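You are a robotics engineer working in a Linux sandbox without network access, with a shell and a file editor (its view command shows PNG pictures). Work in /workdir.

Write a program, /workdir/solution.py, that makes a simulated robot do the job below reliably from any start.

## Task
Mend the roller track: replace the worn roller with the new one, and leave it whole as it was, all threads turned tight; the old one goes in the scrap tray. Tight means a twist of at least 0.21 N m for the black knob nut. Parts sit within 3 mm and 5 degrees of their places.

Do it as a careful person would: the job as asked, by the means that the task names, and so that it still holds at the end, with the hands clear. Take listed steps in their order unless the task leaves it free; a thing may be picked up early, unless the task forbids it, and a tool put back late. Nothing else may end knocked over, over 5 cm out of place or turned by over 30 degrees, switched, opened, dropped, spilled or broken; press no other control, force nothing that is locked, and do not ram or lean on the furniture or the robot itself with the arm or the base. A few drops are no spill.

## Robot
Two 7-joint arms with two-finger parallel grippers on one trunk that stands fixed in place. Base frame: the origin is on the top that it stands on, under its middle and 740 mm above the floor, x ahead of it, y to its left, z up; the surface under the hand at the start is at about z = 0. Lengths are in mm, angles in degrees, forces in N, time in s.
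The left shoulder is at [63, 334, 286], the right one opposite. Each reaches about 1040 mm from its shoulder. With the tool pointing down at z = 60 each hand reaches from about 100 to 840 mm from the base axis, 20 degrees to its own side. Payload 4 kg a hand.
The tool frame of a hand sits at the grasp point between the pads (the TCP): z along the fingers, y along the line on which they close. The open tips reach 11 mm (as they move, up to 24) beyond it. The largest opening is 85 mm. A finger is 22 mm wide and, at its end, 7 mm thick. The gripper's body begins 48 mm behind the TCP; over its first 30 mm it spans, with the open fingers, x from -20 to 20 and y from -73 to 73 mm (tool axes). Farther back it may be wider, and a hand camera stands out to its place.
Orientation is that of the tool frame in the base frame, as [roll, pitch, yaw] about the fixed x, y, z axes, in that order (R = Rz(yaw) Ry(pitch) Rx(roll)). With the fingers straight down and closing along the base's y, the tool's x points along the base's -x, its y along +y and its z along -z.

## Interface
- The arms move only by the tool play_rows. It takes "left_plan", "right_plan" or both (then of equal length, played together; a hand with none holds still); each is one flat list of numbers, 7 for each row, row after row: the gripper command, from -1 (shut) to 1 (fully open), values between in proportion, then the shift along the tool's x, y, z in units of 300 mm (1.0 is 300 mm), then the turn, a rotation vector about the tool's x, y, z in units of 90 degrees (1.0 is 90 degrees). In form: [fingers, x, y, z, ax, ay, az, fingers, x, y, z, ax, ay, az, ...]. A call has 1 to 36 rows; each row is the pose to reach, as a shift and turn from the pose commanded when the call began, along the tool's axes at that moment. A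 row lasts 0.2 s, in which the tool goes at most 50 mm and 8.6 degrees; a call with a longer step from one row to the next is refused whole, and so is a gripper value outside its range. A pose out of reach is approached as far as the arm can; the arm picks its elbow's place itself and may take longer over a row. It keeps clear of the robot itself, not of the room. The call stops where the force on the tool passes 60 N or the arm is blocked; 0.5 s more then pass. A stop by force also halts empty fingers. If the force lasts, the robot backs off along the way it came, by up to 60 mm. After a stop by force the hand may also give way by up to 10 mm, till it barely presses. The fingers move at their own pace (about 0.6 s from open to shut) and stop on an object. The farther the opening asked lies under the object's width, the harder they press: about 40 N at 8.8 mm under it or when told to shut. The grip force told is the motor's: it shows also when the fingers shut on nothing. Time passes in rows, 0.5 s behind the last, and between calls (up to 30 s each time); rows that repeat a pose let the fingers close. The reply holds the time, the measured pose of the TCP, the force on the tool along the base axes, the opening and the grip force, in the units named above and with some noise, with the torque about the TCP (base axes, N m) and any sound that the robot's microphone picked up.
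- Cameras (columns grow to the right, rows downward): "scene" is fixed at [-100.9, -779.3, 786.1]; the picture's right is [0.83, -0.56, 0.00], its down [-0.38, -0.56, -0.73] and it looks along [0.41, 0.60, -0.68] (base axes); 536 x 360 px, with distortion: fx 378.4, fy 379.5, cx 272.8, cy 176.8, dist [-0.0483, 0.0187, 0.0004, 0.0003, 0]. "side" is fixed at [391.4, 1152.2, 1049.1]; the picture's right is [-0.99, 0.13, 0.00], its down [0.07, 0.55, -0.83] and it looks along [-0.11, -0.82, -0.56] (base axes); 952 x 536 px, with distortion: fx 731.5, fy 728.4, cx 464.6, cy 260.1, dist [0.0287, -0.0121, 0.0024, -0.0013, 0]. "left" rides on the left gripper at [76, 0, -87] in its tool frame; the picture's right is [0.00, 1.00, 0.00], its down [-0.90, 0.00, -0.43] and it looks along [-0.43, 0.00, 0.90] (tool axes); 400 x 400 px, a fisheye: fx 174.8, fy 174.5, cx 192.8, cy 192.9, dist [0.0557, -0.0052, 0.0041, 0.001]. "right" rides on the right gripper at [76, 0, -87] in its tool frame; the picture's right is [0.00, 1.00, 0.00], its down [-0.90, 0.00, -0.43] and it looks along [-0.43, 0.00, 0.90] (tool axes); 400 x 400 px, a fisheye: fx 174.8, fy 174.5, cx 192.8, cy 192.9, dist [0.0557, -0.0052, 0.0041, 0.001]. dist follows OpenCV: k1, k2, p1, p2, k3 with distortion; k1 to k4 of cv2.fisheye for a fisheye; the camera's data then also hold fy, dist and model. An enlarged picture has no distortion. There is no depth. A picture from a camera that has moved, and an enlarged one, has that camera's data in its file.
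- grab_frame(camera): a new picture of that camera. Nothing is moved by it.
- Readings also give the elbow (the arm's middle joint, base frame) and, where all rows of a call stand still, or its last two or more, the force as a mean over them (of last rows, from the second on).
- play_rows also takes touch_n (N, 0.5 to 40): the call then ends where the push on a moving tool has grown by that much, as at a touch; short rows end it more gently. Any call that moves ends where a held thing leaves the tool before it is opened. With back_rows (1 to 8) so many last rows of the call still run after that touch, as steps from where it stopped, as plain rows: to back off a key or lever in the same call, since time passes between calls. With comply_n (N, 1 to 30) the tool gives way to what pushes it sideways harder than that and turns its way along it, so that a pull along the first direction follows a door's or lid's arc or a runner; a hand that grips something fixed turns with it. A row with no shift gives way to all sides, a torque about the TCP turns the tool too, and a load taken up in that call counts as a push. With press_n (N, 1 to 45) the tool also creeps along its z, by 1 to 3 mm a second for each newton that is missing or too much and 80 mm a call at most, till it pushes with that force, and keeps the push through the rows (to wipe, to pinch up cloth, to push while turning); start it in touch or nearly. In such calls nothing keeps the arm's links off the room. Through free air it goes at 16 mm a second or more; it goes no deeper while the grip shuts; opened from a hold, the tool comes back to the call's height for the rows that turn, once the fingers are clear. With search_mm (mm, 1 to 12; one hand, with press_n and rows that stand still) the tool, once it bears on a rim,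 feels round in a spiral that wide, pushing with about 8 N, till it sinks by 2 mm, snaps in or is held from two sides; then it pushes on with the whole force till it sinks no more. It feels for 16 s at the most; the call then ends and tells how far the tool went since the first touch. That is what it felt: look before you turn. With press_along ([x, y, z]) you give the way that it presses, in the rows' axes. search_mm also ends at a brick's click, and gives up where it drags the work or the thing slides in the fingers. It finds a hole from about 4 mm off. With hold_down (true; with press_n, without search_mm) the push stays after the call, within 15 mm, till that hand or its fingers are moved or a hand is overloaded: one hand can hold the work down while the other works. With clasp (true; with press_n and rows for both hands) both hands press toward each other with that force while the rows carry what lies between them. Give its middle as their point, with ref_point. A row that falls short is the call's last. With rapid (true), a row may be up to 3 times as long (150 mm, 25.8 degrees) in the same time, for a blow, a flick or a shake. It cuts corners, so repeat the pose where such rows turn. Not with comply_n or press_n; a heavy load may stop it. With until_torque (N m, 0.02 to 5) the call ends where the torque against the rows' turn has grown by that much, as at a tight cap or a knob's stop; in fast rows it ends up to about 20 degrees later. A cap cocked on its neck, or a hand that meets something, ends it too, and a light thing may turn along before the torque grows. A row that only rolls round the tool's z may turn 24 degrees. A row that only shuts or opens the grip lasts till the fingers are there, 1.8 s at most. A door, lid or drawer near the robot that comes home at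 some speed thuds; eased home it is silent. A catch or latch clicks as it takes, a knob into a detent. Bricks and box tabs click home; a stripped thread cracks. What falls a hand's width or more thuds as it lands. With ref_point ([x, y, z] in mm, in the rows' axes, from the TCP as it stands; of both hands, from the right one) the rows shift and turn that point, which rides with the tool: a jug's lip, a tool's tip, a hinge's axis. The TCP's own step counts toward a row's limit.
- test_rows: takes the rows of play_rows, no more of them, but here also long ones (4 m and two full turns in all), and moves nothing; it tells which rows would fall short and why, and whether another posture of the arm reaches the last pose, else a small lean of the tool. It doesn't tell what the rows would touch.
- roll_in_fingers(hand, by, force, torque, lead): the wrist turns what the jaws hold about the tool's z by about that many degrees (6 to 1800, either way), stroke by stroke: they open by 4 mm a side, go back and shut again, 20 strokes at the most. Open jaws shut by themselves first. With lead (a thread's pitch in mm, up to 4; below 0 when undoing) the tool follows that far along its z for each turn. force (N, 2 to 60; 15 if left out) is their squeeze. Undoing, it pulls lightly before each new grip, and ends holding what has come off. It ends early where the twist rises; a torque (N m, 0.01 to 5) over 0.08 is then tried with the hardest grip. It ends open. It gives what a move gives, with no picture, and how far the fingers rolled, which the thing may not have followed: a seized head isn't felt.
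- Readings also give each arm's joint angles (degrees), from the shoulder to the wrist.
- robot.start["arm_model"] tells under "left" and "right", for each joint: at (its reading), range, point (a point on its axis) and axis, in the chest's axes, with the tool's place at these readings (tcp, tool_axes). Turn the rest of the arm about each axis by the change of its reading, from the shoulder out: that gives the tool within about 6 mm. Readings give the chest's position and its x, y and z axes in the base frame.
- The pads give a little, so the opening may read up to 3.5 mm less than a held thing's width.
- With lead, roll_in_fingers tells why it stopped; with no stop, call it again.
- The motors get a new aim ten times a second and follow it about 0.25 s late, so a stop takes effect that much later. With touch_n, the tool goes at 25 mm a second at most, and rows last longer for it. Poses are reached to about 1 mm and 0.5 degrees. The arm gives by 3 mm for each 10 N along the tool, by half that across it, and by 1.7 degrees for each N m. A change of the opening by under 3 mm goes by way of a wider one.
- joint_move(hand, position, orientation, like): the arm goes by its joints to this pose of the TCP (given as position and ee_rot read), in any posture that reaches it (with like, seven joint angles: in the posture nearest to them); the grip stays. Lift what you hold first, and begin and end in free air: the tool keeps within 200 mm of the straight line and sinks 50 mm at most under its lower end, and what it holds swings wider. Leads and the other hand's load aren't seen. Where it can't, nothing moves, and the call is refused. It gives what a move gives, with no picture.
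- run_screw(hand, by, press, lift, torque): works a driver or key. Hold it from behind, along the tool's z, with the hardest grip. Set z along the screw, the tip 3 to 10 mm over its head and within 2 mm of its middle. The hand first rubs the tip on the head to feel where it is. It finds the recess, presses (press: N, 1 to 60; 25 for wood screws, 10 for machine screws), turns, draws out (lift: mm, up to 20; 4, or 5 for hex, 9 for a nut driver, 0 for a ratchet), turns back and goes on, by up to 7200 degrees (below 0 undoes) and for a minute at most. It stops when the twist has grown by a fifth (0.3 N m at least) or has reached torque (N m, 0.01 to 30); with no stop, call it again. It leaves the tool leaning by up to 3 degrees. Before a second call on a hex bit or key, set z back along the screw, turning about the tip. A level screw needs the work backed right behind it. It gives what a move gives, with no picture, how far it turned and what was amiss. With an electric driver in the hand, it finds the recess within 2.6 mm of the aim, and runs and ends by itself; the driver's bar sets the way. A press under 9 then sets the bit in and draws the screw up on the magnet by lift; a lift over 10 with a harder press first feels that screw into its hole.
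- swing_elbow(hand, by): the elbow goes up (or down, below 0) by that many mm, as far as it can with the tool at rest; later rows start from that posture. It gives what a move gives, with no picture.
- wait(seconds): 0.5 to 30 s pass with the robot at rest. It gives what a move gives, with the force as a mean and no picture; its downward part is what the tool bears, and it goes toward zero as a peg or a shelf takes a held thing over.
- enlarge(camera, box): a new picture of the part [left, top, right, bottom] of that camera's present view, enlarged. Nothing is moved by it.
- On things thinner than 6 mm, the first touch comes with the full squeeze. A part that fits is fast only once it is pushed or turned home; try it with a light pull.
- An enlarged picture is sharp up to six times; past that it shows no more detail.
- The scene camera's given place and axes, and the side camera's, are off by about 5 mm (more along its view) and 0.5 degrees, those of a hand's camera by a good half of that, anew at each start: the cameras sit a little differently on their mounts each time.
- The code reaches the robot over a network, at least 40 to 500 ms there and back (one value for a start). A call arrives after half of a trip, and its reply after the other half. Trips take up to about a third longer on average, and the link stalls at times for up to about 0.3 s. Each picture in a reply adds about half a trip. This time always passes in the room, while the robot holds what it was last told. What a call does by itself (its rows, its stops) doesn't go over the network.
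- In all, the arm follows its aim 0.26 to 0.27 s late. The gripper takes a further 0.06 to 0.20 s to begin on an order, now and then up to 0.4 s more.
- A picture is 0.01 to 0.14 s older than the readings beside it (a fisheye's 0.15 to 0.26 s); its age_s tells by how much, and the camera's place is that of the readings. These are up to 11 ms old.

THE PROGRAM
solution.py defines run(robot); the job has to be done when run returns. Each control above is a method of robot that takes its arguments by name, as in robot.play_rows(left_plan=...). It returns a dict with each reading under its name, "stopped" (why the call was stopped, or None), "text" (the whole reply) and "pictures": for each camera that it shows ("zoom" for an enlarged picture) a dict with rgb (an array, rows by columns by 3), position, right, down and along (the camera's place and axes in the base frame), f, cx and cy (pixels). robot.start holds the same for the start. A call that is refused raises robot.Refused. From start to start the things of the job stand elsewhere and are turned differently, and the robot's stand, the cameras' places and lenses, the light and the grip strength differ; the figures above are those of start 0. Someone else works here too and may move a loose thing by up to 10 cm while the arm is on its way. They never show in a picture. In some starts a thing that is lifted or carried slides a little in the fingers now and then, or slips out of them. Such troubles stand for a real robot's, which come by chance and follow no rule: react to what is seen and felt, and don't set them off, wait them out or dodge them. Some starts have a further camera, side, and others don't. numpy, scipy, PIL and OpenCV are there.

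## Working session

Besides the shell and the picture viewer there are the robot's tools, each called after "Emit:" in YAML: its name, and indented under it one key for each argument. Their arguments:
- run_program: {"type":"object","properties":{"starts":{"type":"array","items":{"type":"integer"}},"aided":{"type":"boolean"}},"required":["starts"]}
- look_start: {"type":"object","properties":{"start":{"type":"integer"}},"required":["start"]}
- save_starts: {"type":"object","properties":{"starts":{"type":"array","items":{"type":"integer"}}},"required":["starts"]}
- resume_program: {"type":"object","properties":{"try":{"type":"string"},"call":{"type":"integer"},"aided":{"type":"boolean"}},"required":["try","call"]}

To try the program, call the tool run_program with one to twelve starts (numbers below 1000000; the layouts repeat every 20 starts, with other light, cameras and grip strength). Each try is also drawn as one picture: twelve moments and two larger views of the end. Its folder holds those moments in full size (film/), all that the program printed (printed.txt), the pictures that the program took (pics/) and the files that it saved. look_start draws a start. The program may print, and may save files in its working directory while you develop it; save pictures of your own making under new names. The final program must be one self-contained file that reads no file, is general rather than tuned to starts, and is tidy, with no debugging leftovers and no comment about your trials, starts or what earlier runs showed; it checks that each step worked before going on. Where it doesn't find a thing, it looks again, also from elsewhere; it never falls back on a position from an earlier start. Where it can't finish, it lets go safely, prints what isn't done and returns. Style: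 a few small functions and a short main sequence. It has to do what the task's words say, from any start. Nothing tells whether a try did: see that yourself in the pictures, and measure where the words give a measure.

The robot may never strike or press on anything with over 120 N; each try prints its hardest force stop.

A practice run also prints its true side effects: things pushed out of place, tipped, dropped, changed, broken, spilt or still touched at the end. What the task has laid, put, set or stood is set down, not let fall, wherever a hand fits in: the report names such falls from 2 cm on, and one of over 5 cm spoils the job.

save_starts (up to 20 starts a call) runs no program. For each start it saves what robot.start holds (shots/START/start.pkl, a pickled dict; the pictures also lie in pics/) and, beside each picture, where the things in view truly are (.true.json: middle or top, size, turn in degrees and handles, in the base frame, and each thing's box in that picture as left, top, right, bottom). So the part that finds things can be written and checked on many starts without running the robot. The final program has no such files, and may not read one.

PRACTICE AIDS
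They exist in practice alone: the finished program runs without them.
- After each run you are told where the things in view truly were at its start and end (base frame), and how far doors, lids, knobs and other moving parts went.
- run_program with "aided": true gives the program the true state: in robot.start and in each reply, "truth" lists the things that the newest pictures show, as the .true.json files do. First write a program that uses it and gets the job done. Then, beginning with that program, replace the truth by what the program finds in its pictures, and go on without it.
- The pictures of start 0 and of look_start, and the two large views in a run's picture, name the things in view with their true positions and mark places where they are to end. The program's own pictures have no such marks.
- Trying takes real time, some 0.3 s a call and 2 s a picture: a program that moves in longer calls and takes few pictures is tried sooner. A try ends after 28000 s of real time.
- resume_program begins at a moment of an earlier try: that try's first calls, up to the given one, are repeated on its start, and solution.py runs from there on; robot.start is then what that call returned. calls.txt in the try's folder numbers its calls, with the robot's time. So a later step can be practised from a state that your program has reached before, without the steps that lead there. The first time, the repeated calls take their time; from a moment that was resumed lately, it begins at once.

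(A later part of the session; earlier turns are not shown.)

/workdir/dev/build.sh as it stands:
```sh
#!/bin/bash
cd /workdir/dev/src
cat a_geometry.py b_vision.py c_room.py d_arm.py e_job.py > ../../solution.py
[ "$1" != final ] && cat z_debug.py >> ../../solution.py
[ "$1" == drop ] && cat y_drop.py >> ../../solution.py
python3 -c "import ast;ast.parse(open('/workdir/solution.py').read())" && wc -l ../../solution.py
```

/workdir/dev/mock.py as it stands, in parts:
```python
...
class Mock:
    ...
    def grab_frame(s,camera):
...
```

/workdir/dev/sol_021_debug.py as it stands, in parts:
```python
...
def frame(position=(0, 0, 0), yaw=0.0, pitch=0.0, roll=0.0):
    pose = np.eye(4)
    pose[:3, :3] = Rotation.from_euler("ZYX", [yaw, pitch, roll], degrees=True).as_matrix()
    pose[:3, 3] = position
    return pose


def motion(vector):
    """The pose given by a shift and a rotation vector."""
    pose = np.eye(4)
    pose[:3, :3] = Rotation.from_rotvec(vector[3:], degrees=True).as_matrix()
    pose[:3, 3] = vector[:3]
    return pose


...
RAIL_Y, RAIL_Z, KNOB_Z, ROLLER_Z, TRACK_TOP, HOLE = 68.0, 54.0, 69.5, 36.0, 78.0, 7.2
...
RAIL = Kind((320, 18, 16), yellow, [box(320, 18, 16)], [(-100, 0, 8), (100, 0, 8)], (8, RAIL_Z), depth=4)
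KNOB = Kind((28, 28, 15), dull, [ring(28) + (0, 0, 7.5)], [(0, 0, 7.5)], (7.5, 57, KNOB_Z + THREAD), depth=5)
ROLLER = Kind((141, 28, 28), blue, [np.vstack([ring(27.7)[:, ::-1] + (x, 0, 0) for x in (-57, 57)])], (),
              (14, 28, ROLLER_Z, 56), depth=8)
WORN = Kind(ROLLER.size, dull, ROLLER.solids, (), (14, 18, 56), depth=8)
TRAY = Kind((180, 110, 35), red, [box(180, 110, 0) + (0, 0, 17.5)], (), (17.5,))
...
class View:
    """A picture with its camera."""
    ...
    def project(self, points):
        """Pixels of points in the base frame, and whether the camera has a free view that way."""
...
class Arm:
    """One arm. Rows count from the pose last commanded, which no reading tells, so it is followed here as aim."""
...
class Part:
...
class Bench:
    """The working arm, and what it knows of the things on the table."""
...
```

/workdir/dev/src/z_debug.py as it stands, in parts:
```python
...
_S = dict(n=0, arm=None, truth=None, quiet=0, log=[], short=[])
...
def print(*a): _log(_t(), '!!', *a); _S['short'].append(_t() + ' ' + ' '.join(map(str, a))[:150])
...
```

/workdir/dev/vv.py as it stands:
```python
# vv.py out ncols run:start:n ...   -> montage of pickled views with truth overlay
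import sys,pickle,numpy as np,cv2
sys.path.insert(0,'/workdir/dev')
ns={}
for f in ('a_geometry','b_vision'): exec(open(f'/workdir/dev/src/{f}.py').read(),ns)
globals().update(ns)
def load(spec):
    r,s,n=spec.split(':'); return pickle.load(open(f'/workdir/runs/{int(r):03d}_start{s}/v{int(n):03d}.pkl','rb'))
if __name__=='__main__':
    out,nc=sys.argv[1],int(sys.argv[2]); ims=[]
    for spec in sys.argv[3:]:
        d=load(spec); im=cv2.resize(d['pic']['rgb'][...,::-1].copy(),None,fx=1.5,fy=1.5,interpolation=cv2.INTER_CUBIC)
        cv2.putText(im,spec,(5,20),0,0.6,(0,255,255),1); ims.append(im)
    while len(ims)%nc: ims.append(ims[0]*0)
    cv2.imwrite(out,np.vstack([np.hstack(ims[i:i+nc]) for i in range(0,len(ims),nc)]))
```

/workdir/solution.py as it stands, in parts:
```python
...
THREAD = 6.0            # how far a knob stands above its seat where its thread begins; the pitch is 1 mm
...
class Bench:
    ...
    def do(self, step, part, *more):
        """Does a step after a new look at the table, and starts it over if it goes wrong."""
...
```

```bash
cd /workdir && F() { grep -v ' twist \|take_posture.*True\|until_torque' runs/022_start$1/log.txt | awk -v a=$2 -v b=$3 '$1>a && $1<b' | cut -c1-200; }; echo 207; F 207 395 470; F 207 690 1000; echo 214; F 214 690 1140
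```

```text
207
 402.5   fit v016 black knob nut guess [293.4  87.6  99.8 179.7   0.    0. ] -> [293.4  87.6  99.8 179.7   0.    0. ] sup 0.00 ('TRUE', [184.0, 136.0, 8.0], 10.0, 0) 
 402.5   locate black knob nut 16 fits -> None None
 402.5 > survey  {'wide': True}
 452.8   fit v023 black knob nut guess [293.4  87.6  99.8 179.7   0.    0. ] -> [299.9  85.9  99.8 179.7   0.    0. ] sup 0.00 ('TRUE', [184.0, 136.0, 8.0], 10.0, 0) 
 452.8   locate black knob nut 16 fits -> [227.5  38.8   7.5 179.7   0.    0. ] ('TRUE', [184.0, 136.0, 8.0], 10.0, 0)
 452.8 > take_off far knob 
 452.8 > survey  {'wide': False}
 695.1   fit v053 roller guess [ 238.1 -284.4   99.9    0.2    0.     0. ] -> [ 239.9 -302.6   99.9   -0.1    0.     0. ] sup 0.19 ('TRUE', [240.0, -335.0, 36.0], -90.0, 90) 
 695.1   locate roller 5 fits -> None None
 695.1 !! Trouble: the new roller was not found.
 695.1 > recover  
 703.9 > survey  {'wide': True}
 745.9   fit v060 roller guess [ 238.1 -284.4   99.9    0.2    0.     0. ] -> [ 239.9 -302.9   99.9    0.     0.     0. ] sup 0.19 ('TRUE', [240.0, -335.0, 36.0], -90.0, 90) 
 745.9   locate roller 5 fits -> None None
 745.9 > survey  {'wide': True}
 797.0   fit v067 roller guess [ 238.1 -284.4   99.9    0.2    0.     0. ] -> [ 240.4 -302.4   99.9    0.5    0.     0. ] sup 0.19 ('TRUE', [240.0, -335.0, 36.0], -90.0, 90) 
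 797.0   locate roller 5 fits -> [169.9 -18.6  14.   13.4   0.    0. ] ('TRUE', [171.0, -21.0, 14.0], -76.0, 90)
 797.0 > put_in new roller 
 809.6   choose new roller pick [172.6 -18.   31.3 193.4 -12.   -0. ] place [ 242.  -279.    52.2  175.8  -11.3   20.4] target [ 239.2 -284.9   36.   180.     0.    20. ]
 812.3   fit v068 roller guess [169.9 -18.6  14.   13.4   0.    0. ] -> [169.6 -20.   14.   14.    0.    0. ] sup 1.00 ('TRUE', [171.0, -21.0, 14.0], -76.0, 90) 
 812.3   locate roller 1 fits -> [169.6 -20.   14.   14.    0.    0. ] ('TRUE', [171.0, -21.0, 14.0], -76.0, 90)
 817.1    f 18 ['touch_n'] [172.8 -17.2  58.2 193.9 -11.7   0.1] lag [ -0.4  -2.1 -26.9] F [-0.6, 1.9, 1.3] Tz -0.01 gap 37.6 0.0 J [ 56  33  -8 120  -8  35 137] stopped in row 15 (right hand): the fo
 817.1 !! Trouble: the new roller is not in the fingers.
 817.1 > recover  
 819.3 > survey  {'wide': True}
 866.2   fit v075 roller guess [169.6 -20.   14.   14.    0.    0. ] -> [170.2 -18.5  14.   13.5   0.    0. ] sup 0.64 ('TRUE', [171.0, -21.0, 14.0], -76.0, 90) 
 866.2   locate roller 5 fits -> [170.3 -18.6  14.   13.6   0.    0. ] ('TRUE', [171.0, -21.0, 14.0], -76.0, 90)
 866.2 > put_in new roller 
 879.1   choose new roller pick [174.7 -17.5  31.8  13.6  20.   -0. ] place [ 243.9 -284.9   53.8   -0.    20.    -0. ] target [ 239.2 -284.9   36.    -0.     0.     0. ]
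 881.8   fit v076 roller guess [170.3 -18.6  14.   13.6   0.    0. ] -> [170.1 -20.2  14.   14.    0.    0. ] sup 1.00 ('TRUE', [171.0, -21.0, 14.0], -76.0, 90) 
 881.8   locate roller 1 fits -> [170.1 -20.2  14.   14.    0.    0. ] ('TRUE', [171.0, -21.0, 14.0], -76.0, 90)
 886.5    f 18 ['touch_n'] [175.4 -18.4  60.8  14.1  19.9   0.2] lag [ -0.8  -0.7 -29. ] F [1.0, 1.9, 0.7] Tz -0.02 gap 37.5 0.0 J [ 50  37 -10 115 -12  44 -35] stopped in row 14 (right hand): the for
 886.5 !! Trouble: the new roller is not in the fingers.
 886.5 > recover  
 888.7 > survey  {'wide': True}
 931.0   fit v083 roller guess [170.1 -20.2  14.   14.    0.    0. ] -> [169.3 -19.1  14.   13.5   0.    0. ] sup 0.64 ('TRUE', [171.0, -21.0, 14.0], -76.0, 90) 
 931.0   locate roller 5 fits -> [169.2 -19.1  14.   13.5   0.    0. ] ('TRUE', [171.0, -21.0, 14.0], -76.0, 90)
 931.0 > put_in new roller 
 942.4   choose new roller pick [173.3 -24.2  30.2 197.7 -11.3 -20.4] place [ 242.  -279.    52.2  175.8  -11.3   20.4] target [ 239.2 -284.9   36.   180.     0.    20. ]
 945.2   fit v084 roller guess [169.2 -19.1  14.   13.5   0.    0. ] -> [168.8 -18.6  14.   15.6   0.    0. ] sup 0.82 ('TRUE', [171.0, -21.0, 14.0], -76.0, 90) 
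 945.2   locate roller 1 fits -> [168.8 -18.6  14.   15.6   0.    0. ] ('TRUE', [171.0, -21.0, 14.0], -76.0, 90)
 949.4    f 18 ['touch_n'] [172.3 -23.9  69.1 199.6 -11.2 -20.3] lag [  0.8   0.3 -38.9] F [-1.2, 1.3, 0.2] Tz 0.02 gap 37.5 0.0 J [ 21  35 -37 132 -10  17 155] stopped in row 12 (right hand): the for
 949.4 !! Trouble: the new roller is not in the fingers.
 949.4 > recover  
 951.4 > survey  {'wide': True}
 999.3   fit v091 roller guess [168.8 -18.6  14.   15.6   0.    0. ] -> [169.4 -19.2  14.   13.7   0.    0. ] sup 0.64 ('TRUE', [171.0, -21.0, 14.0], -76.0, 90) 
 999.3   locate roller 5 fits -> [169.5 -19.2  14.   13.7   0.    0. ] ('TRUE', [171.0, -21.0, 14.0], -76.0, 90)
 999.3 > put_in new roller 
214
 701.5   fit v051 roller guess [ 239.9 -383.3  100.7    0.1    0.     0. ] -> [ 230.1 -406.8  100.7   -0.5    0.     0. ] sup 0.33 ('TRUE', [240.0, -435.0, 36.0], -90.0, 90) 
 701.5   locate roller 8 fits -> None None
 701.5 > survey  {'wide': True}
 746.4   fit v058 roller guess [ 239.9 -383.3  100.7    0.1    0.     0. ] -> [ 246.3 -405.5  100.7   -0.9    0.     0. ] sup 0.23 ('TRUE', [240.0, -435.0, 36.0], -90.0, 90) 
 746.4   locate roller 12 fits -> [337.2 -87.8  14.   35.5   0.    0. ] ('TRUE', [337.0, -90.0, 18.0], 126.0, 94)
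 746.4 > put_in new roller 
 766.4   choose new roller pick [337.2 -87.8  29.5  35.5   0.   -0. ] place [ 239.7 -389.7   50.5    0.1    0.    20. ] target [ 239.7 -384.4   36.     0.1    0.    20. ]
 769.2   fit v059 roller guess [337.2 -87.8  14.   35.5   0.    0. ] -> [336.6 -89.8  14.   33.8   0.    0. ] sup 0.99 ('TRUE', [337.0, -90.0, 18.0], 126.0, 94) 
 769.2   locate roller 1 fits -> [336.6 -89.8  14.   33.8   0.    0. ] ('TRUE', [337.0, -90.0, 18.0], 126.0, 94)
 775.0    f 18 ['touch_n'] [335.8 -90.6  37.6  34.    0.   -0.1] lag [ 0.8  0.8 -8.1] F [0.0, 0.6, 1.4] Tz -0.02 gap 37.6 0.1 J [ 41  34   1 122   0  24  -6] stopped in row 18 (right hand): the force 
 775.0 !! Trouble: the new roller is not in the fingers.
 775.0 > recover  
 777.5 > survey  {'wide': True}
 819.6   fit v066 roller guess [336.6 -89.8  14.   33.8   0.    0. ] -> [337.2 -88.   14.   35.5   0.    0. ] sup 0.82 ('TRUE', [337.0, -90.0, 18.0], 126.0, 94) 
 819.6   locate roller 1 fits -> [337.2 -88.   14.   35.5   0.    0. ] ('TRUE', [337.0, -90.0, 18.0], 126.0, 94)
 819.6 > put_in new roller 
 826.5   choose new roller pick [334.1 -83.6  28.6  35.5   0.  -20. ] place [ 239.7 -389.7   50.5    0.1    0.    20. ] target [ 239.7 -384.4   36.     0.1    0.    20. ]
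 829.4   fit v067 roller guess [337.2 -88.   14.   35.5   0.    0. ] -> [337.  -90.8  14.   33.4   0.    0. ] sup 0.71 ('TRUE', [337.0, -90.0, 18.0], 126.0, 94) 
 829.4   locate roller 1 fits -> [337.  -90.8  14.   33.4   0.    0. ] ('TRUE', [337.0, -90.0, 18.0], 126.0, 94)
 835.3    f 18 ['touch_n'] [334.2 -86.7  35.2  33.5   0.2 -19.9] lag [-0.1  0.3 -6.6] F [-1.1, -1.0, 1.8] Tz -0.01 gap 37.6 0.0 J [ 68  40  16 117  15  33 -35] stopped in row 18 (right hand): the forc
 835.3 !! Trouble: the new roller is not in the fingers.
 835.3 > recover  
 837.8 > survey  {'wide': True}
 880.2   fit v074 roller guess [337.  -90.8  14.   33.4   0.    0. ] -> [337.2 -88.1  14.   35.6   0.    0. ] sup 0.83 ('TRUE', [337.0, -90.0, 18.0], 126.0, 94) 
 880.2   locate roller 1 fits -> [337.2 -88.1  14.   35.6   0.    0. ] ('TRUE', [337.0, -90.0, 18.0], 126.0, 94)
 880.2 > put_in new roller 
 886.1   choose new roller pick [340.9 -85.4  31.8  35.6  20.   -0. ] place [ 244.4 -384.4   53.8    0.1   20.    -0. ] target [ 239.7 -384.4   36.     0.1    0.     0. ]
 888.9   fit v075 roller guess [337.2 -88.1  14.   35.6   0.    0. ] -> [336.  -90.2  14.   34.2   0.    0. ] sup 0.86 ('TRUE', [337.0, -90.0, 18.0], 126.0, 94) 
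 888.9   locate roller 1 fits -> [336.  -90.2  14.   34.2   0.    0. ] ('TRUE', [337.0, -90.0, 18.0], 126.0, 94)
 894.8    f 18 ['touch_n'] [340.1 -87.6  40.1  34.3  20.    0.1] lag [-0.3  0.  -8.3] F [0.0, 0.9, 2.0] Tz -0.04 gap 37.6 0.0 J [ 38  44  -3 100   0  55  -5] stopped in row 18 (right hand): the force 
 894.8 !! Trouble: the new roller is not in the fingers.
 894.8 > recover  
 897.3 > survey  {'wide': True}
 939.6   fit v082 roller guess [336.  -90.2  14.   34.2   0.    0. ] -> [336.6 -87.2  14.   35.9   0.    0. ] sup 0.84 ('TRUE', [337.0, -90.0, 18.0], 126.0, 94) 
 939.6   locate roller 1 fits -> [336.6 -87.2  14.   35.9   0.    0. ] ('TRUE', [337.0, -90.0, 18.0], 126.0, 94)
 939.6 > put_in new roller 
 944.7   choose new roller pick [337.8 -93.6  30.2  31.8 -11.3  20.4] place [ 242.6 -390.3   52.2 -175.8  -11.3  -20.4] target [ 239.7 -384.4   36.  -179.9    0.   -20. ]
 947.6   fit v083 roller guess [336.6 -87.2  14.   35.9   0.    0. ] -> [336.1 -87.6  14.   35.    0.    0. ] sup 0.97 ('TRUE', [337.0, -90.0, 18.0], 126.0, 94) 
 947.6   locate roller 1 fits -> [336.1 -87.6  14.   35.    0.    0. ] ('TRUE', [337.0, -90.0, 18.0], 126.0, 94)
 953.2    f 18 ['touch_n'] [335.8 -94.   41.3  30.7 -11.3  20.6] lag [  1.4  -0.1 -11.1] F [-0.8, -0.3, 2.8] Tz 0.01 gap 37.6 0.0 J [  0  39 -30 133 -40   6  50] stopped in row 18 (right hand): the fo
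 953.2 !! Trouble: the new roller is not in the fingers.
 953.2 > recover  
 955.7 > survey  {'wide': True}
 999.2   fit v090 roller guess [336.1 -87.6  14.   35.    0.    0. ] -> [333.3 -83.9  14.   37.3   0.    0. ] sup 0.82 ('TRUE', [333.0, -86.0, 18.0], 127.0, 94) 
 999.2   locate roller 1 fits -> [333.3 -83.9  14.   37.3   0.    0. ] ('TRUE', [333.0, -86.0, 18.0], 127.0, 94)
 999.2 > put_in new roller 
1005.6   choose new roller pick [330.1 -79.7  28.6  37.3   0.  -20. ] place [ 239.7 -389.7   50.5    0.1    0.    20. ] target [ 239.7 -384.4   36.     0.1    0.    20. ]
1008.4   fit v091 roller guess [333.3 -83.9  14.   37.3   0.    0. ] -> [332.9 -87.6  14.   35.    0.    0. ] sup 0.91 ('TRUE', [333.0, -86.0, 18.0], 127.0, 94) 
1008.4   locate roller 1 fits -> [332.9 -87.6  14.   35.    0.    0. ] ('TRUE', [333.0, -86.0, 18.0], 127.0, 94)
1014.3    f 18 ['touch_n'] [329.1 -83.6  35.5  35.    0.  -19.9] lag [ 0.8  0.4 -6.9] F [-0.4, -0.4, 1.2] Tz -0.03 gap 37.6 0.1 J [ 68  39  14 117  18  33 -37] stopped in row 18 (right hand): the forc
1014.3 !! Trouble: the new roller is not in the fingers.
1014.3 > recover  
1016.8 > survey  {'wide': True}
1059.3   fit v098 roller guess [332.9 -87.6  14.   35.    0.    0. ] -> [333.6 -83.6  14.   37.5   0.    0. ] sup 0.81 ('TRUE', [333.0, -86.0, 18.0], 127.0, 94) 
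1059.3   locate roller 1 fits -> [333.6 -83.6  14.   37.5   0.    0. ] ('TRUE', [333.0, -86.0, 18.0], 127.0, 94)
1059.3 > put_in new roller 
1065.3   choose new roller pick [337.2 -80.8  31.8  37.5  20.   -0. ] place [ 244.4 -384.4   53.8    0.1   20.    -0. ] target [ 239.7 -384.4   36.     0.1    0.     0. ]
1068.1   fit v099 roller guess [333.6 -83.6  14.   37.5   0.    0. ] -> [332.3 -86.3  14.   35.7   0.    0. ] sup 0.91 ('TRUE', [333.0, -86.0, 18.0], 127.0, 94) 
1068.1   locate roller 1 fits -> [332.3 -86.3  14.   35.7   0.    0. ] ('TRUE', [333.0, -86.0, 18.0], 127.0, 94)
1073.9    f 18 ['touch_n'] [335.6 -83.1  32.6  35.9  19.9   0. ] lag [ 0.5 -0.6 -0.8] F [-0.9, 0.8, 3.5] Tz 0.02 gap 37.6 0.1 J [ 38  45  -4 100   1  54  -6]  
1075.2   fit v100 roller guess [332.3 -86.3  14.   35.7   0.    0. ] -> [332.1 -86.   18.3  35.5  -4.8   0. ] sup 0.93 ('TRUE', [333.0, -86.0, 18.0], 127.0, 94) 
1079.9    f 18 ['touch_n'] [336.2 -83.9 118.3  35.9  19.8   0. ] lag [-0.1  0.2 -0.5] F [-0.1, -1.5, -0.5] Tz -0.03 gap 28.0 37.3 J [38 36 -4 98  1 66 -6]  
1083.3   fit v101 roller guess [ 240.3 -384.6   99.1    0.3    0.1    0.1] -> [ 241.1 -384.1  102.9   -0.    -4.     0.1] sup 0.92 ('TRUE', [241.0, -385.0, 103.0], 91.0, 94) 
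1090.5    f 24 ['touch_n'] [ 244.9 -384.5   49.4    0.3   24.3   -0. ] lag [-0.4 -0.4 -4.7] F [1.0, -0.3, 1.6] Tz 0.02 gap 28.0 37.4 J [ -2  34  10 131  -1  39  14] stopped in row 24 (right hand): the
1090.5   lower  True
1093.0   fit v102 roller guess [ 239.7 -384.4   36.     0.1    0.     0. ] -> [ 239.1 -384.    36.     0.     0.     0. ] sup 0.86 ('TRUE', [240.0, -385.0, 36.0], 90.0, 90) 
1093.0 > survey  {'wide': False}
1106.5   fit v105 guide rail guess [  76.  -704.     8.   -89.9    0.     0. ] -> [  74.7 -703.8    8.   -90.2    0.     0. ] sup 0.50 ('TRUE', [76.0, -704.0, 8.0], -90.0, 0) 
1106.5   locate guide rail 3 fits -> [  74.7 -703.8    8.   -90.2    0.     0. ] ('TRUE', [76.0, -704.0, 8.0], -90.0, 0)
1106.5 > put_in far rail 
1118.3   choose far rail pick [  74.7 -703.8   27.5  -90.2    0.    -0. ] place [ 307.6 -309.4   73.5  -89.9    0.    -0. ] target [ 307.6 -309.4   54.   -89.9    0.     0. ]
1121.2   fit v106 guide rail guess [  74.7 -703.8    8.   -90.2    0.     0. ] -> [  75.5 -704.     8.   -90.2    0.     0. ] sup 1.00 ('TRUE', [76.0, -704.0, 8.0], -90.0, 0) 
1121.2   locate guide rail 1 fits -> [  75.5 -704.     8.   -90.2    0.     0. ] ('TRUE', [76.0, -704.0, 8.0], -90.0, 0)
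1127.1    f 19 ['touch_n'] [  75.4 -703.7   27.4  -90.3   -0.    -0.2] lag [ 0.1 -0.3  0.1] F [0.2, 0.2, 0.0] Tz 0.0 gap 27.7 0.0 J [-86  36   2 120  -2  24   0]  
1128.5   fit v107 guide rail guess [  75.5 -704.     8.   -90.2    0.     0. ] -> [  75.1 -704.3    8.3  -90.3   -0.4    0. ] sup 1.00 ('TRUE', [75.0, -704.0, 8.0], -90.0, 0) 
1133.0    f 19 ['touch_n'] [  75.7 -704.5  104.1  -90.3   -0.    -0.2] lag [-0.2  0.5 15.4] F [-0.3, -0.4, 0.7] Tz 0.01 gap 0.3 30.4 J [-85  26   3 117  -2  37   0] stopped in row 18 (right hand): the
1133.0 !! Trouble: the far rail did not come up.
1133.0 > recover  
1135.3 > survey  {'wide': False}
```

```bash
cd /workdir && F() { grep -v ' twist \|take_posture.*True\|until_torque' runs/022_start$1/log.txt | awk -v a=$2 -v b=$3 '$1>a && $1<b' | cut -c1-220; }; echo 202; F 202 1005 1420; echo 214; F 214 1527 1700
```

```text
202
1008.3   fit v103 guide rail guess [357.7 -10.6  99.8 -90.1   0.    0. ] -> [406.5 -48.5  99.8 -91.8   0.    0. ] sup 0.09 ('TRUE', [434.0, -155.0, 8.0], -96.0, 180) 
1008.3   locate guide rail 6 fits -> [ 435.  -154.8    8.   -95.5    0.     0. ] ('TRUE', [434.0, -155.0, 8.0], -96.0, 180)
1008.3 > put_in far rail 
1023.7   choose far rail pick [ 425.4 -254.3   27.5  -95.5    0.    -0. ] place [ 358.3 -110.1   73.5  -90.1    0.    -0. ] target [358.4 -10.1  54.  -90.1   0.    0. ]
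1026.4   fit v104 guide rail guess [ 435.  -154.8    8.   -95.5    0.     0. ] -> [ 434.7 -153.4    8.   -95.7    0.     0. ] sup 0.77 ('TRUE', [434.0, -155.0, 8.0], -96.0, 180) 
1026.4   locate guide rail 1 fits -> [ 434.7 -153.4    8.   -95.7    0.     0. ] ('TRUE', [434.0, -155.0, 8.0], -96.0, 180)
1032.2    f 19 ['touch_n'] [ 424.2 -253.    32.8  -96.     0.1    0.1] lag [ 0.6  0.1 -5.3] F [-1.9, 0.3, 1.4] Tz -0.04 gap 27.8 0.0 J [  12   35    1  121   -1   24 -106] stopped in row 19 (right hand): the force on the
1032.2 !! Trouble: the far rail is not in the fingers.
1032.2 > recover  
1035.0 > survey  {'wide': True}
1082.7   fit v111 guide rail guess [ 434.7 -153.4    8.   -95.7    0.     0. ] -> [ 435.  -155.1    8.   -95.5    0.     0. ] sup 0.88 ('TRUE', [434.0, -155.0, 8.0], -96.0, 180) 
1082.7   locate guide rail 1 fits -> [ 435.  -155.1    8.   -95.5    0.     0. ] ('TRUE', [434.0, -155.0, 8.0], -96.0, 180)
1082.7 > put_in far rail 
1087.6   choose far rail pick [ 435.  -155.1   27.5   84.5    0.    -0. ] place [358.4 -10.1  73.5  89.9   0.   -0. ] target [358.4 -10.1  54.  -90.1   0.    0. ]
1090.3   fit v112 guide rail guess [ 435.  -155.1    8.   -95.5    0.     0. ] -> [ 434.4 -154.9    8.   -95.7    0.     0. ] sup 1.00 ('TRUE', [434.0, -155.0, 8.0], -96.0, 180) 
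1090.3   locate guide rail 1 fits -> [ 434.4 -154.9    8.   -95.7    0.     0. ] ('TRUE', [434.0, -155.0, 8.0], -96.0, 180)
1096.2    f 19 ['touch_n'] [ 435.2 -154.6   27.6   84.4    0.1    0. ] lag [-0.8 -0.3 -0.1] F [0.2, 0.5, -1.4] Tz -0.01 gap 27.8 0.2 J [ 24  39  -1 112   2  29  58]  
1097.2   fit v113 guide rail guess [ 434.4 -154.9    8.   -95.7    0.     0. ] -> [ 435.2 -155.6    8.2  -96.     0.5   -0. ] sup 1.00 ('TRUE', [435.0, -155.0, 8.0], -96.0, 180) 
1101.9    f 19 ['touch_n'] [ 434.7 -154.5  120.3   84.4    0.1   -0.1] lag [-0.3 -0.4 -0.8] F [0.8, -0.1, -1.1] Tz -0.02 gap 17.8 41.3 J [ 24  28  -1 108   1  44  59]  
1104.3   fit v114 guide rail guess [357.3 -10.6 100.  -90.2   0.1  -0.1] -> [357.7 -11.4  99.7 -90.4  -0.3  -0.1] sup 1.00 ('TRUE', [357.0, -11.0, 98.0], -90.0, 180) 
1109.6    f 17 ['touch_n'] [358.8 -10.   76.   89.9   0.    0.1] lag [-0.4 -0.1 -7.5] F [0.4, 0.4, -1.5] Tz 0.06 gap 17.8 40.9 J [ 45  35  -2 106   2  39  41] stopped in row 17 (right hand): the force on the tool changed
1109.6   lower  True
1111.8   fit v115 guide rail guess [358.4 -10.1  54.  -90.1   0.    0. ] -> [359.  -11.3  54.  -90.1   0.    0. ] sup 0.99 ('TRUE', [359.0, -11.0, 54.0], -90.0, 180) 
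1111.8 > survey  {'wide': False}
1122.8   fit v118 guide rail guess [172.  136.    8.  -90.1   0.    0. ] -> [162.3 137.3   8.  -88.7   0.    0. ] sup 0.47 ('TRUE', [164.0, 137.0, 9.0], -90.0, 90) 
1122.8   locate guide rail 3 fits -> [162.3 137.3   8.  -88.7   0.    0. ] ('TRUE', [164.0, 137.0, 9.0], -90.0, 90)
1122.8 > put_in near rail 
1132.1   choose near rail pick [162.3 137.3  27.5  91.3   0.   -0. ] place [222.4 -10.   73.5  89.9   0.   -0. ] target [222.4 -10.   54.  -90.1   0.    0. ]
1134.8   fit v119 guide rail guess [162.3 137.3   8.  -88.7   0.    0. ] -> [164.3 136.4   8.  -89.6   0.    0. ] sup 0.57 ('TRUE', [164.0, 137.0, 9.0], -90.0, 90) 
1134.8   locate guide rail 11 fits -> [164.3 136.4   8.  -89.6   0.    0. ] ('TRUE', [164.0, 137.0, 9.0], -90.0, 90)
1145.3    f 19 ['touch_n'] [164.6 137.1  27.   90.5   0.    0.1] lag [-0.3 -0.7  0.5] F [0.3, -0.2, -0.1] Tz -0.03 gap 28.1 0.1 J [ 84  44  11 100 -12  37  24]  
1146.3   fit v120 guide rail guess [164.3 136.4   8.  -89.6   0.    0. ] -> [164.6 132.6   7.  -90.   -3.8   0. ] sup 0.00 ('TRUE', [165.0, 137.0, 9.0], -90.0, 90) 
1146.3 !! Trouble: the near rail is not gripped where it should be.
1146.3 > recover  
1149.3 > survey  {'wide': False}
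1159.6   fit v123 guide rail guess [164.3 136.4   8.  -89.6   0.    0. ] -> [158.5 137.8   8.  -88.5   0.    0. ] sup 0.48 ('TRUE', [161.0, 137.0, 9.0], -89.0, 90) 
1159.6   locate guide rail 3 fits -> [158.5 137.8   8.  -88.5   0.    0. ] ('TRUE', [161.0, 137.0, 9.0], -89.0, 90)
1159.6 > put_in near rail 
1168.6   choose near rail pick [158.4 143.5  29.9  91.5  25.   -0. ] place [222.4  -4.3  76.   89.9  25.   -0. ] target [222.4 -10.   54.  -90.1   0.    0. ]
1171.2   fit v124 guide rail guess [158.5 137.8   8.  -88.5   0.    0. ] -> [161.  136.3   8.  -89.4   0.    0. ] sup 0.43 ('TRUE', [161.0, 137.0, 9.0], -89.0, 90) 
1171.2   locate guide rail 10 fits -> [161.  136.3   8.  -89.4   0.    0. ] ('TRUE', [161.0, 137.0, 9.0], -89.0, 90)
1183.5    f 19 ['touch_n'] [160.7 142.8  32.2  90.6  24.9  -0. ] lag [ 0.2 -0.8 -2.3] F [0.7, 1.0, 3.4] Tz 0.0 gap 28.5 0.0 J [ 61  68 -46  67  40  87 -16]  
1184.7   fit v125 guide rail guess [161.  136.3   8.  -89.4   0.    0. ] -> [161.7 132.7   4.7 -89.6  -0.8   0. ] sup 0.00 ('TRUE', [161.0, 136.0, 9.0], -89.0, 90) 
1184.7 !! Trouble: the near rail is not gripped where it should be.
1184.7 > recover  
1188.2 > survey  {'wide': True}
1228.7   fit v132 guide rail guess [161.  136.3   8.  -89.4   0.    0. ] -> [160.9 136.7   8.  -89.3   0.    0. ] sup 0.52 ('TRUE', [161.0, 136.0, 9.0], -89.0, 90) 
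1228.7   locate guide rail 6 fits -> [160.9 136.7   8.  -89.3   0.    0. ] ('TRUE', [161.0, 136.0, 9.0], -89.0, 90)
1228.7 > put_in near rail 
1242.6   choose near rail pick [160.9 136.7  27.5  90.7   0.   -0. ] place [222.4 -10.   73.5  89.9   0.   -0. ] target [222.4 -10.   54.  -90.1   0.    0. ]
1245.3   fit v133 guide rail guess [160.9 136.7   8.  -89.3   0.    0. ] -> [161.1 135.8   8.  -89.4   0.    0. ] sup 0.57 ('TRUE', [161.0, 136.0, 9.0], -89.0, 90) 
1245.3   locate guide rail 11 fits -> [161.9 135.8   8.  -89.6   0.    0. ] ('TRUE', [161.0, 136.0, 9.0], -89.0, 90)
1255.9    f 19 ['touch_n'] [162.4 135.3  27.4  90.4   0.    0.1] lag [-0.5  0.5  0.1] F [0.5, 0.2, -0.9] Tz 0.0 gap 27.5 0.1 J [ 84  44  10 100 -12  37  24]  
1257.1   fit v134 guide rail guess [161.9 135.8   8.  -89.6   0.    0. ] -> [162.2 132.8   7.1 -89.8  -3.6   0. ] sup 0.00 ('TRUE', [162.0, 136.0, 9.0], -89.0, 90) 
1257.1 !! Trouble: the near rail is not gripped where it should be.
1257.1 > recover  
1260.1 > survey  {'wide': True}
1299.8   fit v141 guide rail guess [161.9 135.8   8.  -89.6   0.    0. ] -> [162.1 136.7   8.  -89.2   0.    0. ] sup 0.51 ('TRUE', [162.0, 136.0, 9.0], -89.0, 90) 
1299.8   locate guide rail 6 fits -> [162.1 136.7   8.  -89.2   0.    0. ] ('TRUE', [162.0, 136.0, 9.0], -89.0, 90)
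1299.8 > put_in near rail 
1318.8   choose near rail pick [161.5 186.7  27.5  90.8   0.   -0. ] place [222.4  40.   73.5  89.9   0.   -0. ] target [222.4 -10.   54.  -90.1   0.    0. ]
1321.5   fit v142 guide rail guess [162.1 136.7   8.  -89.2   0.    0. ] -> [162.5 135.8   8.  -89.3   0.    0. ] sup 0.38 ('TRUE', [162.0, 136.0, 9.0], -89.0, 90) 
1321.5   locate guide rail 10 fits -> [162.5 135.8   8.  -89.3   0.    0. ] ('TRUE', [162.0, 136.0, 9.0], -89.0, 90)
1330.3    f 19 ['touch_n'] [161.  186.5  27.3  90.7   0.1  -0.1] lag [ 0.9 -0.7  0.2] F [0.2, -0.5, -0.3] Tz -0.02 gap 28.8 0.1 J [ 89  49  17  90 -18  45  27]  
1331.5   fit v143 guide rail guess [162.5 135.8   8.  -89.3   0.    0. ] -> [162.5 139.7   7.4 -89.4  -3.6   0. ] sup 0.60 ('TRUE', [162.0, 136.0, 9.0], -89.0, 90) 
1336.2    f 19 ['touch_n'] [161.5 186.2 119.9  90.7   0.1  -0.1] lag [ 0.4 -0.4 -0.4] F [0.7, -0.3, -1.0] Tz -0.01 gap 15.9 40.8 J [ 91  40  20  86 -15  56  24]  
1338.7   fit v144 guide rail guess [223.5  -8.7  99.8 -90.1  -0.1   0.1] -> [223.7  -5.6  99.2 -90.4  -3.8   0.1] sup 0.60 ('TRUE', [223.0, -9.0, 101.0], -90.0, 90) 
1342.1    f 17 ['touch_n'] [221.6  35.7 106.5  90.3  -3.6  -0. ] lag [  0.4  -0.2 -34.4] F [0.5, -0.5, 1.6] Tz -0.01 gap 15.9 40.8 J [ 78  27  18 116 -17  36  41] stopped in row 7 (right hand): the force on the tool chan
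1359.3    f 3 ['press_n', 'search_mm', 'press_along'] [221.5  35.7 106.1  91.3  -3.4  -0.2] lag [0.1 0.  0.4] F [2.2, -0.5, 6.7] Tz 0.08 gap 15.9 40.7 J [ 77  27  16 116 -15  36  40]  
1376.0    f 3 ['press_n', 'search_mm', 'press_along'] [220.2  35.6 105.7  91.9  -3.   -0. ] lag [1.3 0.1 0.4] F [1.0, -2.6, 8.3] Tz -0.03 gap 15.9 40.8 J [ 75  27  14 115 -13  36  39]  
1377.4    f 4 ['touch_n'] [222.1  35.9 120.3  89.9  -4.7   0.2] lag [-0.1 -0.4  2.8] F [0.0, 0.2, -1.6] Tz -0.02 gap 15.9 40.4 J [ 75  25  14 116 -14  37  38]  
1377.4   lower  False
1377.4   fit v145 guide rail guess [222.1  -9.2  96.4 -90.4   1.   -0.2] -> [222.2  -9.2  96.2 -90.5   0.6  -0.2] sup 0.60 ('TRUE', [222.0, -13.0, 98.0], -90.0, 90) 
1380.6    f 17 ['touch_n'] [221.3  36.5 107.   89.9  -4.5   0.2] lag [  0.5  -1.2 -34.3] F [0.1, -0.9, 1.0] Tz 0.01 gap 15.9 41.1 J [ 74  26  13 116 -14  35  39] stopped in row 7 (right hand): the force on the tool chang
1397.8    f 3 ['press_n', 'search_mm', 'press_along'] [218.1  33.4 106.5  88.2  -4.2  -0.2] lag [3.2 3.1 0.5] F [2.3, -2.5, 7.4] Tz 0.11 gap 15.9 41.3 J [ 75  26  13 117 -13  34  35]  
1410.3    f 3 ['press_n', 'search_mm', 'press_along'] [206.4  35.5  72.5  83.9 -12.3   2.7] lag [11.7 -2.1 34. ] F [-0.4, 0.0, 1.3] Tz 0.04 gap 15.9 40.3 J [ 62  28  -1 126 -24  17  44] stopped in row 3 (right hand): it 
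1410.3   lower  True
1412.7   fit v146 guide rail guess [222.4 -10.   54.  -90.1   0.    0. ] -> [197.9  -8.8  54.  -92.7   0.    0. ] sup 0.00 ('TRUE', [192.0, -3.0, 9.0], -93.0, 90) 
1412.7 !! Trouble: the near rail is not seen in its place.
1412.7 > recover  
1414.7 > survey  {'wide': True}
214
1527.7    f 19 ['touch_n'] [163.6 -14.  120.7  44.8  24.9  -0.3] lag [ 0.2 -0.4  0.2] F [-0.4, -0.1, -0.7] Tz 0.01 gap 26.3 37.7 J [ 57  35 -11 102  -3  66 -21]  
1527.7 ## DROP near knob row 4 of 12 at [ 164.5 -134.9  100.    39.1    0.    -0. ]
1531.6    f 16 [] [ 175.7 -307.   121.7   30.1   25.1    0. ] lag [ 0.9  0.3 -0.8] F [0.0, 0.3, 0.3] Tz 0.01 gap 0.0 30.3 J [ 22  16   1 140   5  49   6]  ['heard: thud']
1531.6 !! Trouble: the near knob is not in the fingers.
1531.6 > recover  
1533.7 > survey  {'wide': False}
1545.9   fit v142 black knob nut guess [ 170.7 -309.9  100.8   30.1    0.     0. ] -> [ 198.4 -316.9  100.8   30.1    0.     0. ] sup 0.22 ('TRUE', [308.0, -310.0, 69.0], -6.0, 0) 
1545.9   locate black knob nut 16 fits -> [ 198.3 -401.4   57.    30.1    0.     0. ] ('TRUE', [308.0, -310.0, 69.0], -6.0, 0)
1545.9 > screw_on near knob 
1554.7   choose near knob pick [ 203.2 -404.2   77.9  -29.9   25.    -0. ] place [ 176.6 -312.4   96.4  -29.9   25.    -0. ] target [ 171.6 -309.5   75.5  -29.9    0.     0. ]
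1557.5   fit v143 black knob nut guess [ 198.3 -401.4   57.    30.1    0.     0. ] -> [ 208.5 -395.3   57.    30.1    0.     0. ] sup 0.17 ('TRUE', [308.0, -310.0, 69.0], -6.0, 0) 
1557.5   locate black knob nut 16 fits -> [ 211.2 -415.6   57.    30.1    0.     0. ] ('TRUE', [308.0, -310.0, 69.0], -6.0, 0)
1564.4    f 9 ['touch_n'] [ 216.1 -418.6   77.9  -29.8   25.1    0.2] lag [0.  0.2 0. ] F [0.3, -0.2, -0.3] Tz -0.02 gap 38.1 0.1 J [-37  30  -9 131   5  45  -6]  
1565.7 !! Trouble: the near knob is not in the fingers.
1565.7 > recover  
1568.2 > survey  {'wide': True}
1614.7   fit v150 black knob nut guess [ 211.2 -415.6   57.    30.1    0.     0. ] -> [ 196.4 -401.6   57.    30.1    0.     0. ] sup 0.33 ('TRUE', [308.0, -310.0, 69.0], -6.0, 0) 
1614.7   locate black knob nut 16 fits -> None None
1614.7 > survey  {'wide': True}
1670.3   fit v157 black knob nut guess [ 211.2 -415.6   57.    30.1    0.     0. ] -> [ 196.5 -402.8   57.    30.1    0.     0. ] sup 0.33 ('TRUE', [308.0, -310.0, 69.0], -6.0, 0) 
1670.3   locate black knob nut 16 fits -> [ 196.5 -402.8   57.    30.1    0.     0. ] ('TRUE', [308.0, -310.0, 69.0], -6.0, 0)
1670.3 > screw_on near knob 
1693.5   choose near knob pick [ 202.2 -402.8   77.9    0.1   25.    -0. ] place [ 177.4 -309.5   96.4    0.1   25.    -0. ] target [ 171.6 -309.5   75.5    0.1    0.     0. ]
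1696.3   fit v158 black knob nut guess [ 196.5 -402.8   57.    30.1    0.     0. ] -> [ 197.1 -408.1   57.    30.1    0.     0. ] sup 0.17 ('TRUE', [308.0, -310.0, 69.0], -6.0, 0) 
1696.3   locate black knob nut 16 fits -> None None
1696.3 !! Trouble: the near knob is no longer where it was.
1696.3 > recover  
```

```bash
cd /workdir && grep -n 'track guess' runs/022_start203/log.txt | cut -c1-220; awk '$2>175 && $2<200' runs/022_start203/calls.txt; cat > dev/src/x_resume.py <<'E'

# ======================= DEV ONLY: resume =======================
def _bench(robot, side, track, corr):
    arm = Arm(robot, side); _S['arm'] = arm; arm.correction = motion(np.array(corr, float))
    bench = Bench(arm, frame(track[:3], track[3]))
    sides = (("near", -RAIL_Y), ("far", RAIL_Y))
    knobs = [Part(f"{name} knob", KNOB, bench.track @ frame((0, y, KNOB_Z - RAIL_Z))) for name, y in sides]
    rails = [Part(f"{name} rail", RAIL, bench.track @ frame((0, y, 0))) for name, y in sides]
    slots = [bench.track @ frame((x, 0, ROLLER_Z - RAIL_Z), 90) for x in (75, -125, -75, -25, 25, 125)]
    worn = Part("worn roller", WORN, slots[0])
    bench.parts = [*knobs, *rails, worn, *(Part("roller", ROLLER, slot) for slot in slots[1:])]
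    for part in bench.parts:
        part.pose, part.seated = part.home, True
    return bench, knobs, rails, worn, Part("new roller", ROLLER, slots[0]), Part("scrap tray", TRAY)
E
```

```text
4:  38.3   fit v004 track guess [240. -60.  54. -92.   0.   0.] -> [240.2 -60.5  54.  -90.1   0.    0. ] sup 0.87 None [0.77, 0.57, -6.58, 0.24, 0.06, 0.02]
47 175.2 s test_rows
48 179.2 s play_rows
49 180.6 s play_rows
50 181.7 s play_rows
51 183.8 s play_rows
52 188.9 s joint_move
53 189.2 s grab_frame
54 192.5 s joint_move
55 192.8 s grab_frame
56 196.8 s joint_move
57 197.1 s grab_frame
```

```bash
cd /workdir && dev/build.sh final && cat dev/src/x_resume.py >> solution.py && cat >> solution.py <<'E'
def run(robot):
    bench, knobs, rails, worn, new, tray = _bench(robot, "right", (240.2, -60.5, 54, -90.1), [0.77, 0.57, -6.58, 0.24, 0.06, 0.02])
    k = knobs[0]; k.seated = False; k.pose = frame((212, 291, 7.5)); k.turns = 360 * THREAD
    bench.do(bench.screw_on, k)
    print([t for t in robot.grab_frame(camera="right")["truth"] if "knob" in t["name"]])
E
cat dev/src/z_debug.py >> solution.py; grep -n 'choose' runs/022_start203/log.txt | head -2 | cut -c1-200; grep -n take_posture runs/022_start203/log.txt | head -4
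```

```text
982 ../../solution.py
22: 174.5   choose near knob pick [172.2 -60.3 118.5 207.4   0.   -0. ] place [268.  208.   26.  179.9   0.   -0. ] target [268.  208.    7.5 179.9   0.    0. ]
43: 315.8   choose far knob pick [308.2 -60.6 118.5 187.4   0.   -0. ] place [268.  208.   26.  179.9   0.   -0. ] target [268.  208.    7.5 179.9   0.    0. ]
1:  11.3   take_posture  ('left', True, array([160., 680., 400.,  75.,   0.,  -0.]), array([-73.,   7.,   1.,  82.,  -0.,  91.,  -0.]))
2:  20.2   take_posture  ('right', True, array([225. , -59.5, 380. ,  58.6,   0. ,  -0. ]), array([66.,  0.,  7., 93.,  0., 87.,  0.]))
3:  21.8   take_posture  ('right', True, array([225. , -59.5, 320. ,  58.6,   0. ,  -0. ]), array([ 65.,   2.,   7., 103.,   0.,  76.,   0.]))
6:  45.0   take_posture  ('right', True, array([200.6, 209.6, 320. ,  75.4,   0. ,  -0. ]), array([ 84.,  36.,  18.,  55., -10.,  91.,   6.]))
```

Emit:
resume_program:
  try: "022_start203"
  call: 56
  aided: true

```text
start 203: the program ran to its end; ended at 976 s after 252 calls; force stops 0; side effects: none; picture: runs/023_start203/film.png
truly, at the start (base frame, mm): roller middle [240.0, 65.0, 36.0], turned -90.0 degrees; roller middle [240.0, 15.0, 36.0], turned -90.0 degrees; roller middle [240.0, -35.0, 36.0], turned -90.0 degrees; roller middle [240.0, -85.0, 36.0], turned -90.0 degrees; roller middle [129.0, 192.0, 28.0], turned -61.0 degrees; roller middle [240.0, -185.0, 36.0], turned -90.0 degrees; guide rail middle [172.0, -60.0, 54.0], turned -90.0 degrees; guide rail middle [308.0, -60.0, 54.0], turned -90.0 degrees; black knob nut middle [172.0, -60.0, 70.0], turned -90.0 degrees; black knob nut middle [308.0, -60.0, 70.0], turned -90.0 degrees; worn roller middle [240.0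, -135.0, 36.0], turned -90.0 degrees; scrap tray top [250.0, -360.0, 4.0], turned -90.0 degrees; leaflet middle [482.0, -10.0, 133.0], turned -87.0 degrees; scrap tray middle [250.0, -360.0, 18.0], turned -90.0 degrees
truly, at the end (base frame, mm): roller middle [240.0, 65.0, 36.0], turned -90.0 degrees; roller middle [240.0, 15.0, 36.0], turned -90.0 degrees; roller middle [240.0, -35.0, 36.0], turned -90.0 degrees; roller middle [240.0, -85.0, 36.0], turned -90.0 degrees; roller middle [129.0, 192.0, 28.0], turned -61.0 degrees; roller middle [240.0, -185.0, 36.0], turned -90.0 degrees; guide rail middle [172.0, -60.0, 54.0], turned -90.0 degrees; guide rail middle [308.0, -60.0, 54.0], turned -90.0 degrees; black knob nut middle [191.0, 338.0, 13.0], turned -96.0 degrees; black knob nut middle [308.0, -60.0, 70.0], turned -90.0 degrees; worn roller middle [240.0, -135.0, 36.0], turned -90.0 degrees; scrap tray top [250.0, -360.0, 4.0], turned -90.0 degrees; roller rest middle [128.0, 192.0, 17.0], turned -61.0 degrees; signal lamp middle [320.0, 470.0, 45.0], turned -90.0 degrees; contact head middle [320.0, 570.0, 29.0], turned -90.0 degrees; thumb nut middle [175.0, 545.0, 8.0], turned -90.0 degrees
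 248.0 Trouble: the near knob was not found.
 325.5 Trouble: the near knob was not found.
 426.8 Trouble: the near knob was not found.
 533.6 Trouble: the near knob was not found.
 638.0 Trouble: the near knob was not found.
 743.8 Trouble: the near knob was not found.
 849.8 Trouble: the near knob was not found.
 960.2 Trouble: the near knob was not found.
Traceback (most recent call last):
  File "solution.py", line 1073, in run
    try: _run(robot)
         ~~~~^^^^^^^
  File "solution.py", line 1000, in run
    bench.do(bench.screw_on, k)
    ~~~~~~~~^^^^^^^^^^^^^^^^^^^
  File "solution.py", line 909, in do
    raise Unfinished("a step went wrong again and again")
<run_path>.Unfinished: a step went wrong again and again
 
END  976.2 searches 0
```

```bash
cd /workdir/dev && cat > cr.py <<'E'
# cr.py out ncols name half run:start:n ...  -> crops round the true thing
import sys,numpy as np,cv2
from vv import *
out,nc,name,half=sys.argv[1],int(sys.argv[2]),sys.argv[3],int(sys.argv[4]); ims=[]
for spec in sys.argv[5:]:
    d=load(spec); v=View(d['pic'],d['corr'],d['gap'])
    for t in d['truth'] or []:
        if name in t['name'] and 'centre' in t and (t['centre'][2]<30 or t['tilt']>5):
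            p,seen=v.project(np.array(t['centre'],float))
            if not seen: continue
            im=cv2.getRectSubPix(d['pic']['rgb'][...,::-1].copy(),(2*half,2*half),tuple(map(float,p)))
            im=cv2.resize(im,(300,300),interpolation=cv2.INTER_CUBIC)
            cv2.putText(im,spec,(3,15),0,0.5,(0,255,255),1); cv2.putText(im,'%s t%s'%(np.int32(t['centre']).tolist(),t['tilt']),(3,290),0,0.5,(0,255,255),1); ims.append(im)
while len(ims)%nc: ims.append(ims[0]*0)
cv2.imwrite(out,np.vstack([np.hstack(ims[i:i+nc]) for i in range(0,len(ims),nc)]))
E
python3 cr.py /tmp/k.png 4 knob 22 23:203:1 23:203:3 23:203:4 23:203:10 22:203:11 22:203:12 22:203:13 22:204:11 22:204:12 22:204:13 22:205:15 22:205:16 22:205:17 22:205:12 22:214:145 22:214:146 22:214:147
```

```text
(no output)
```

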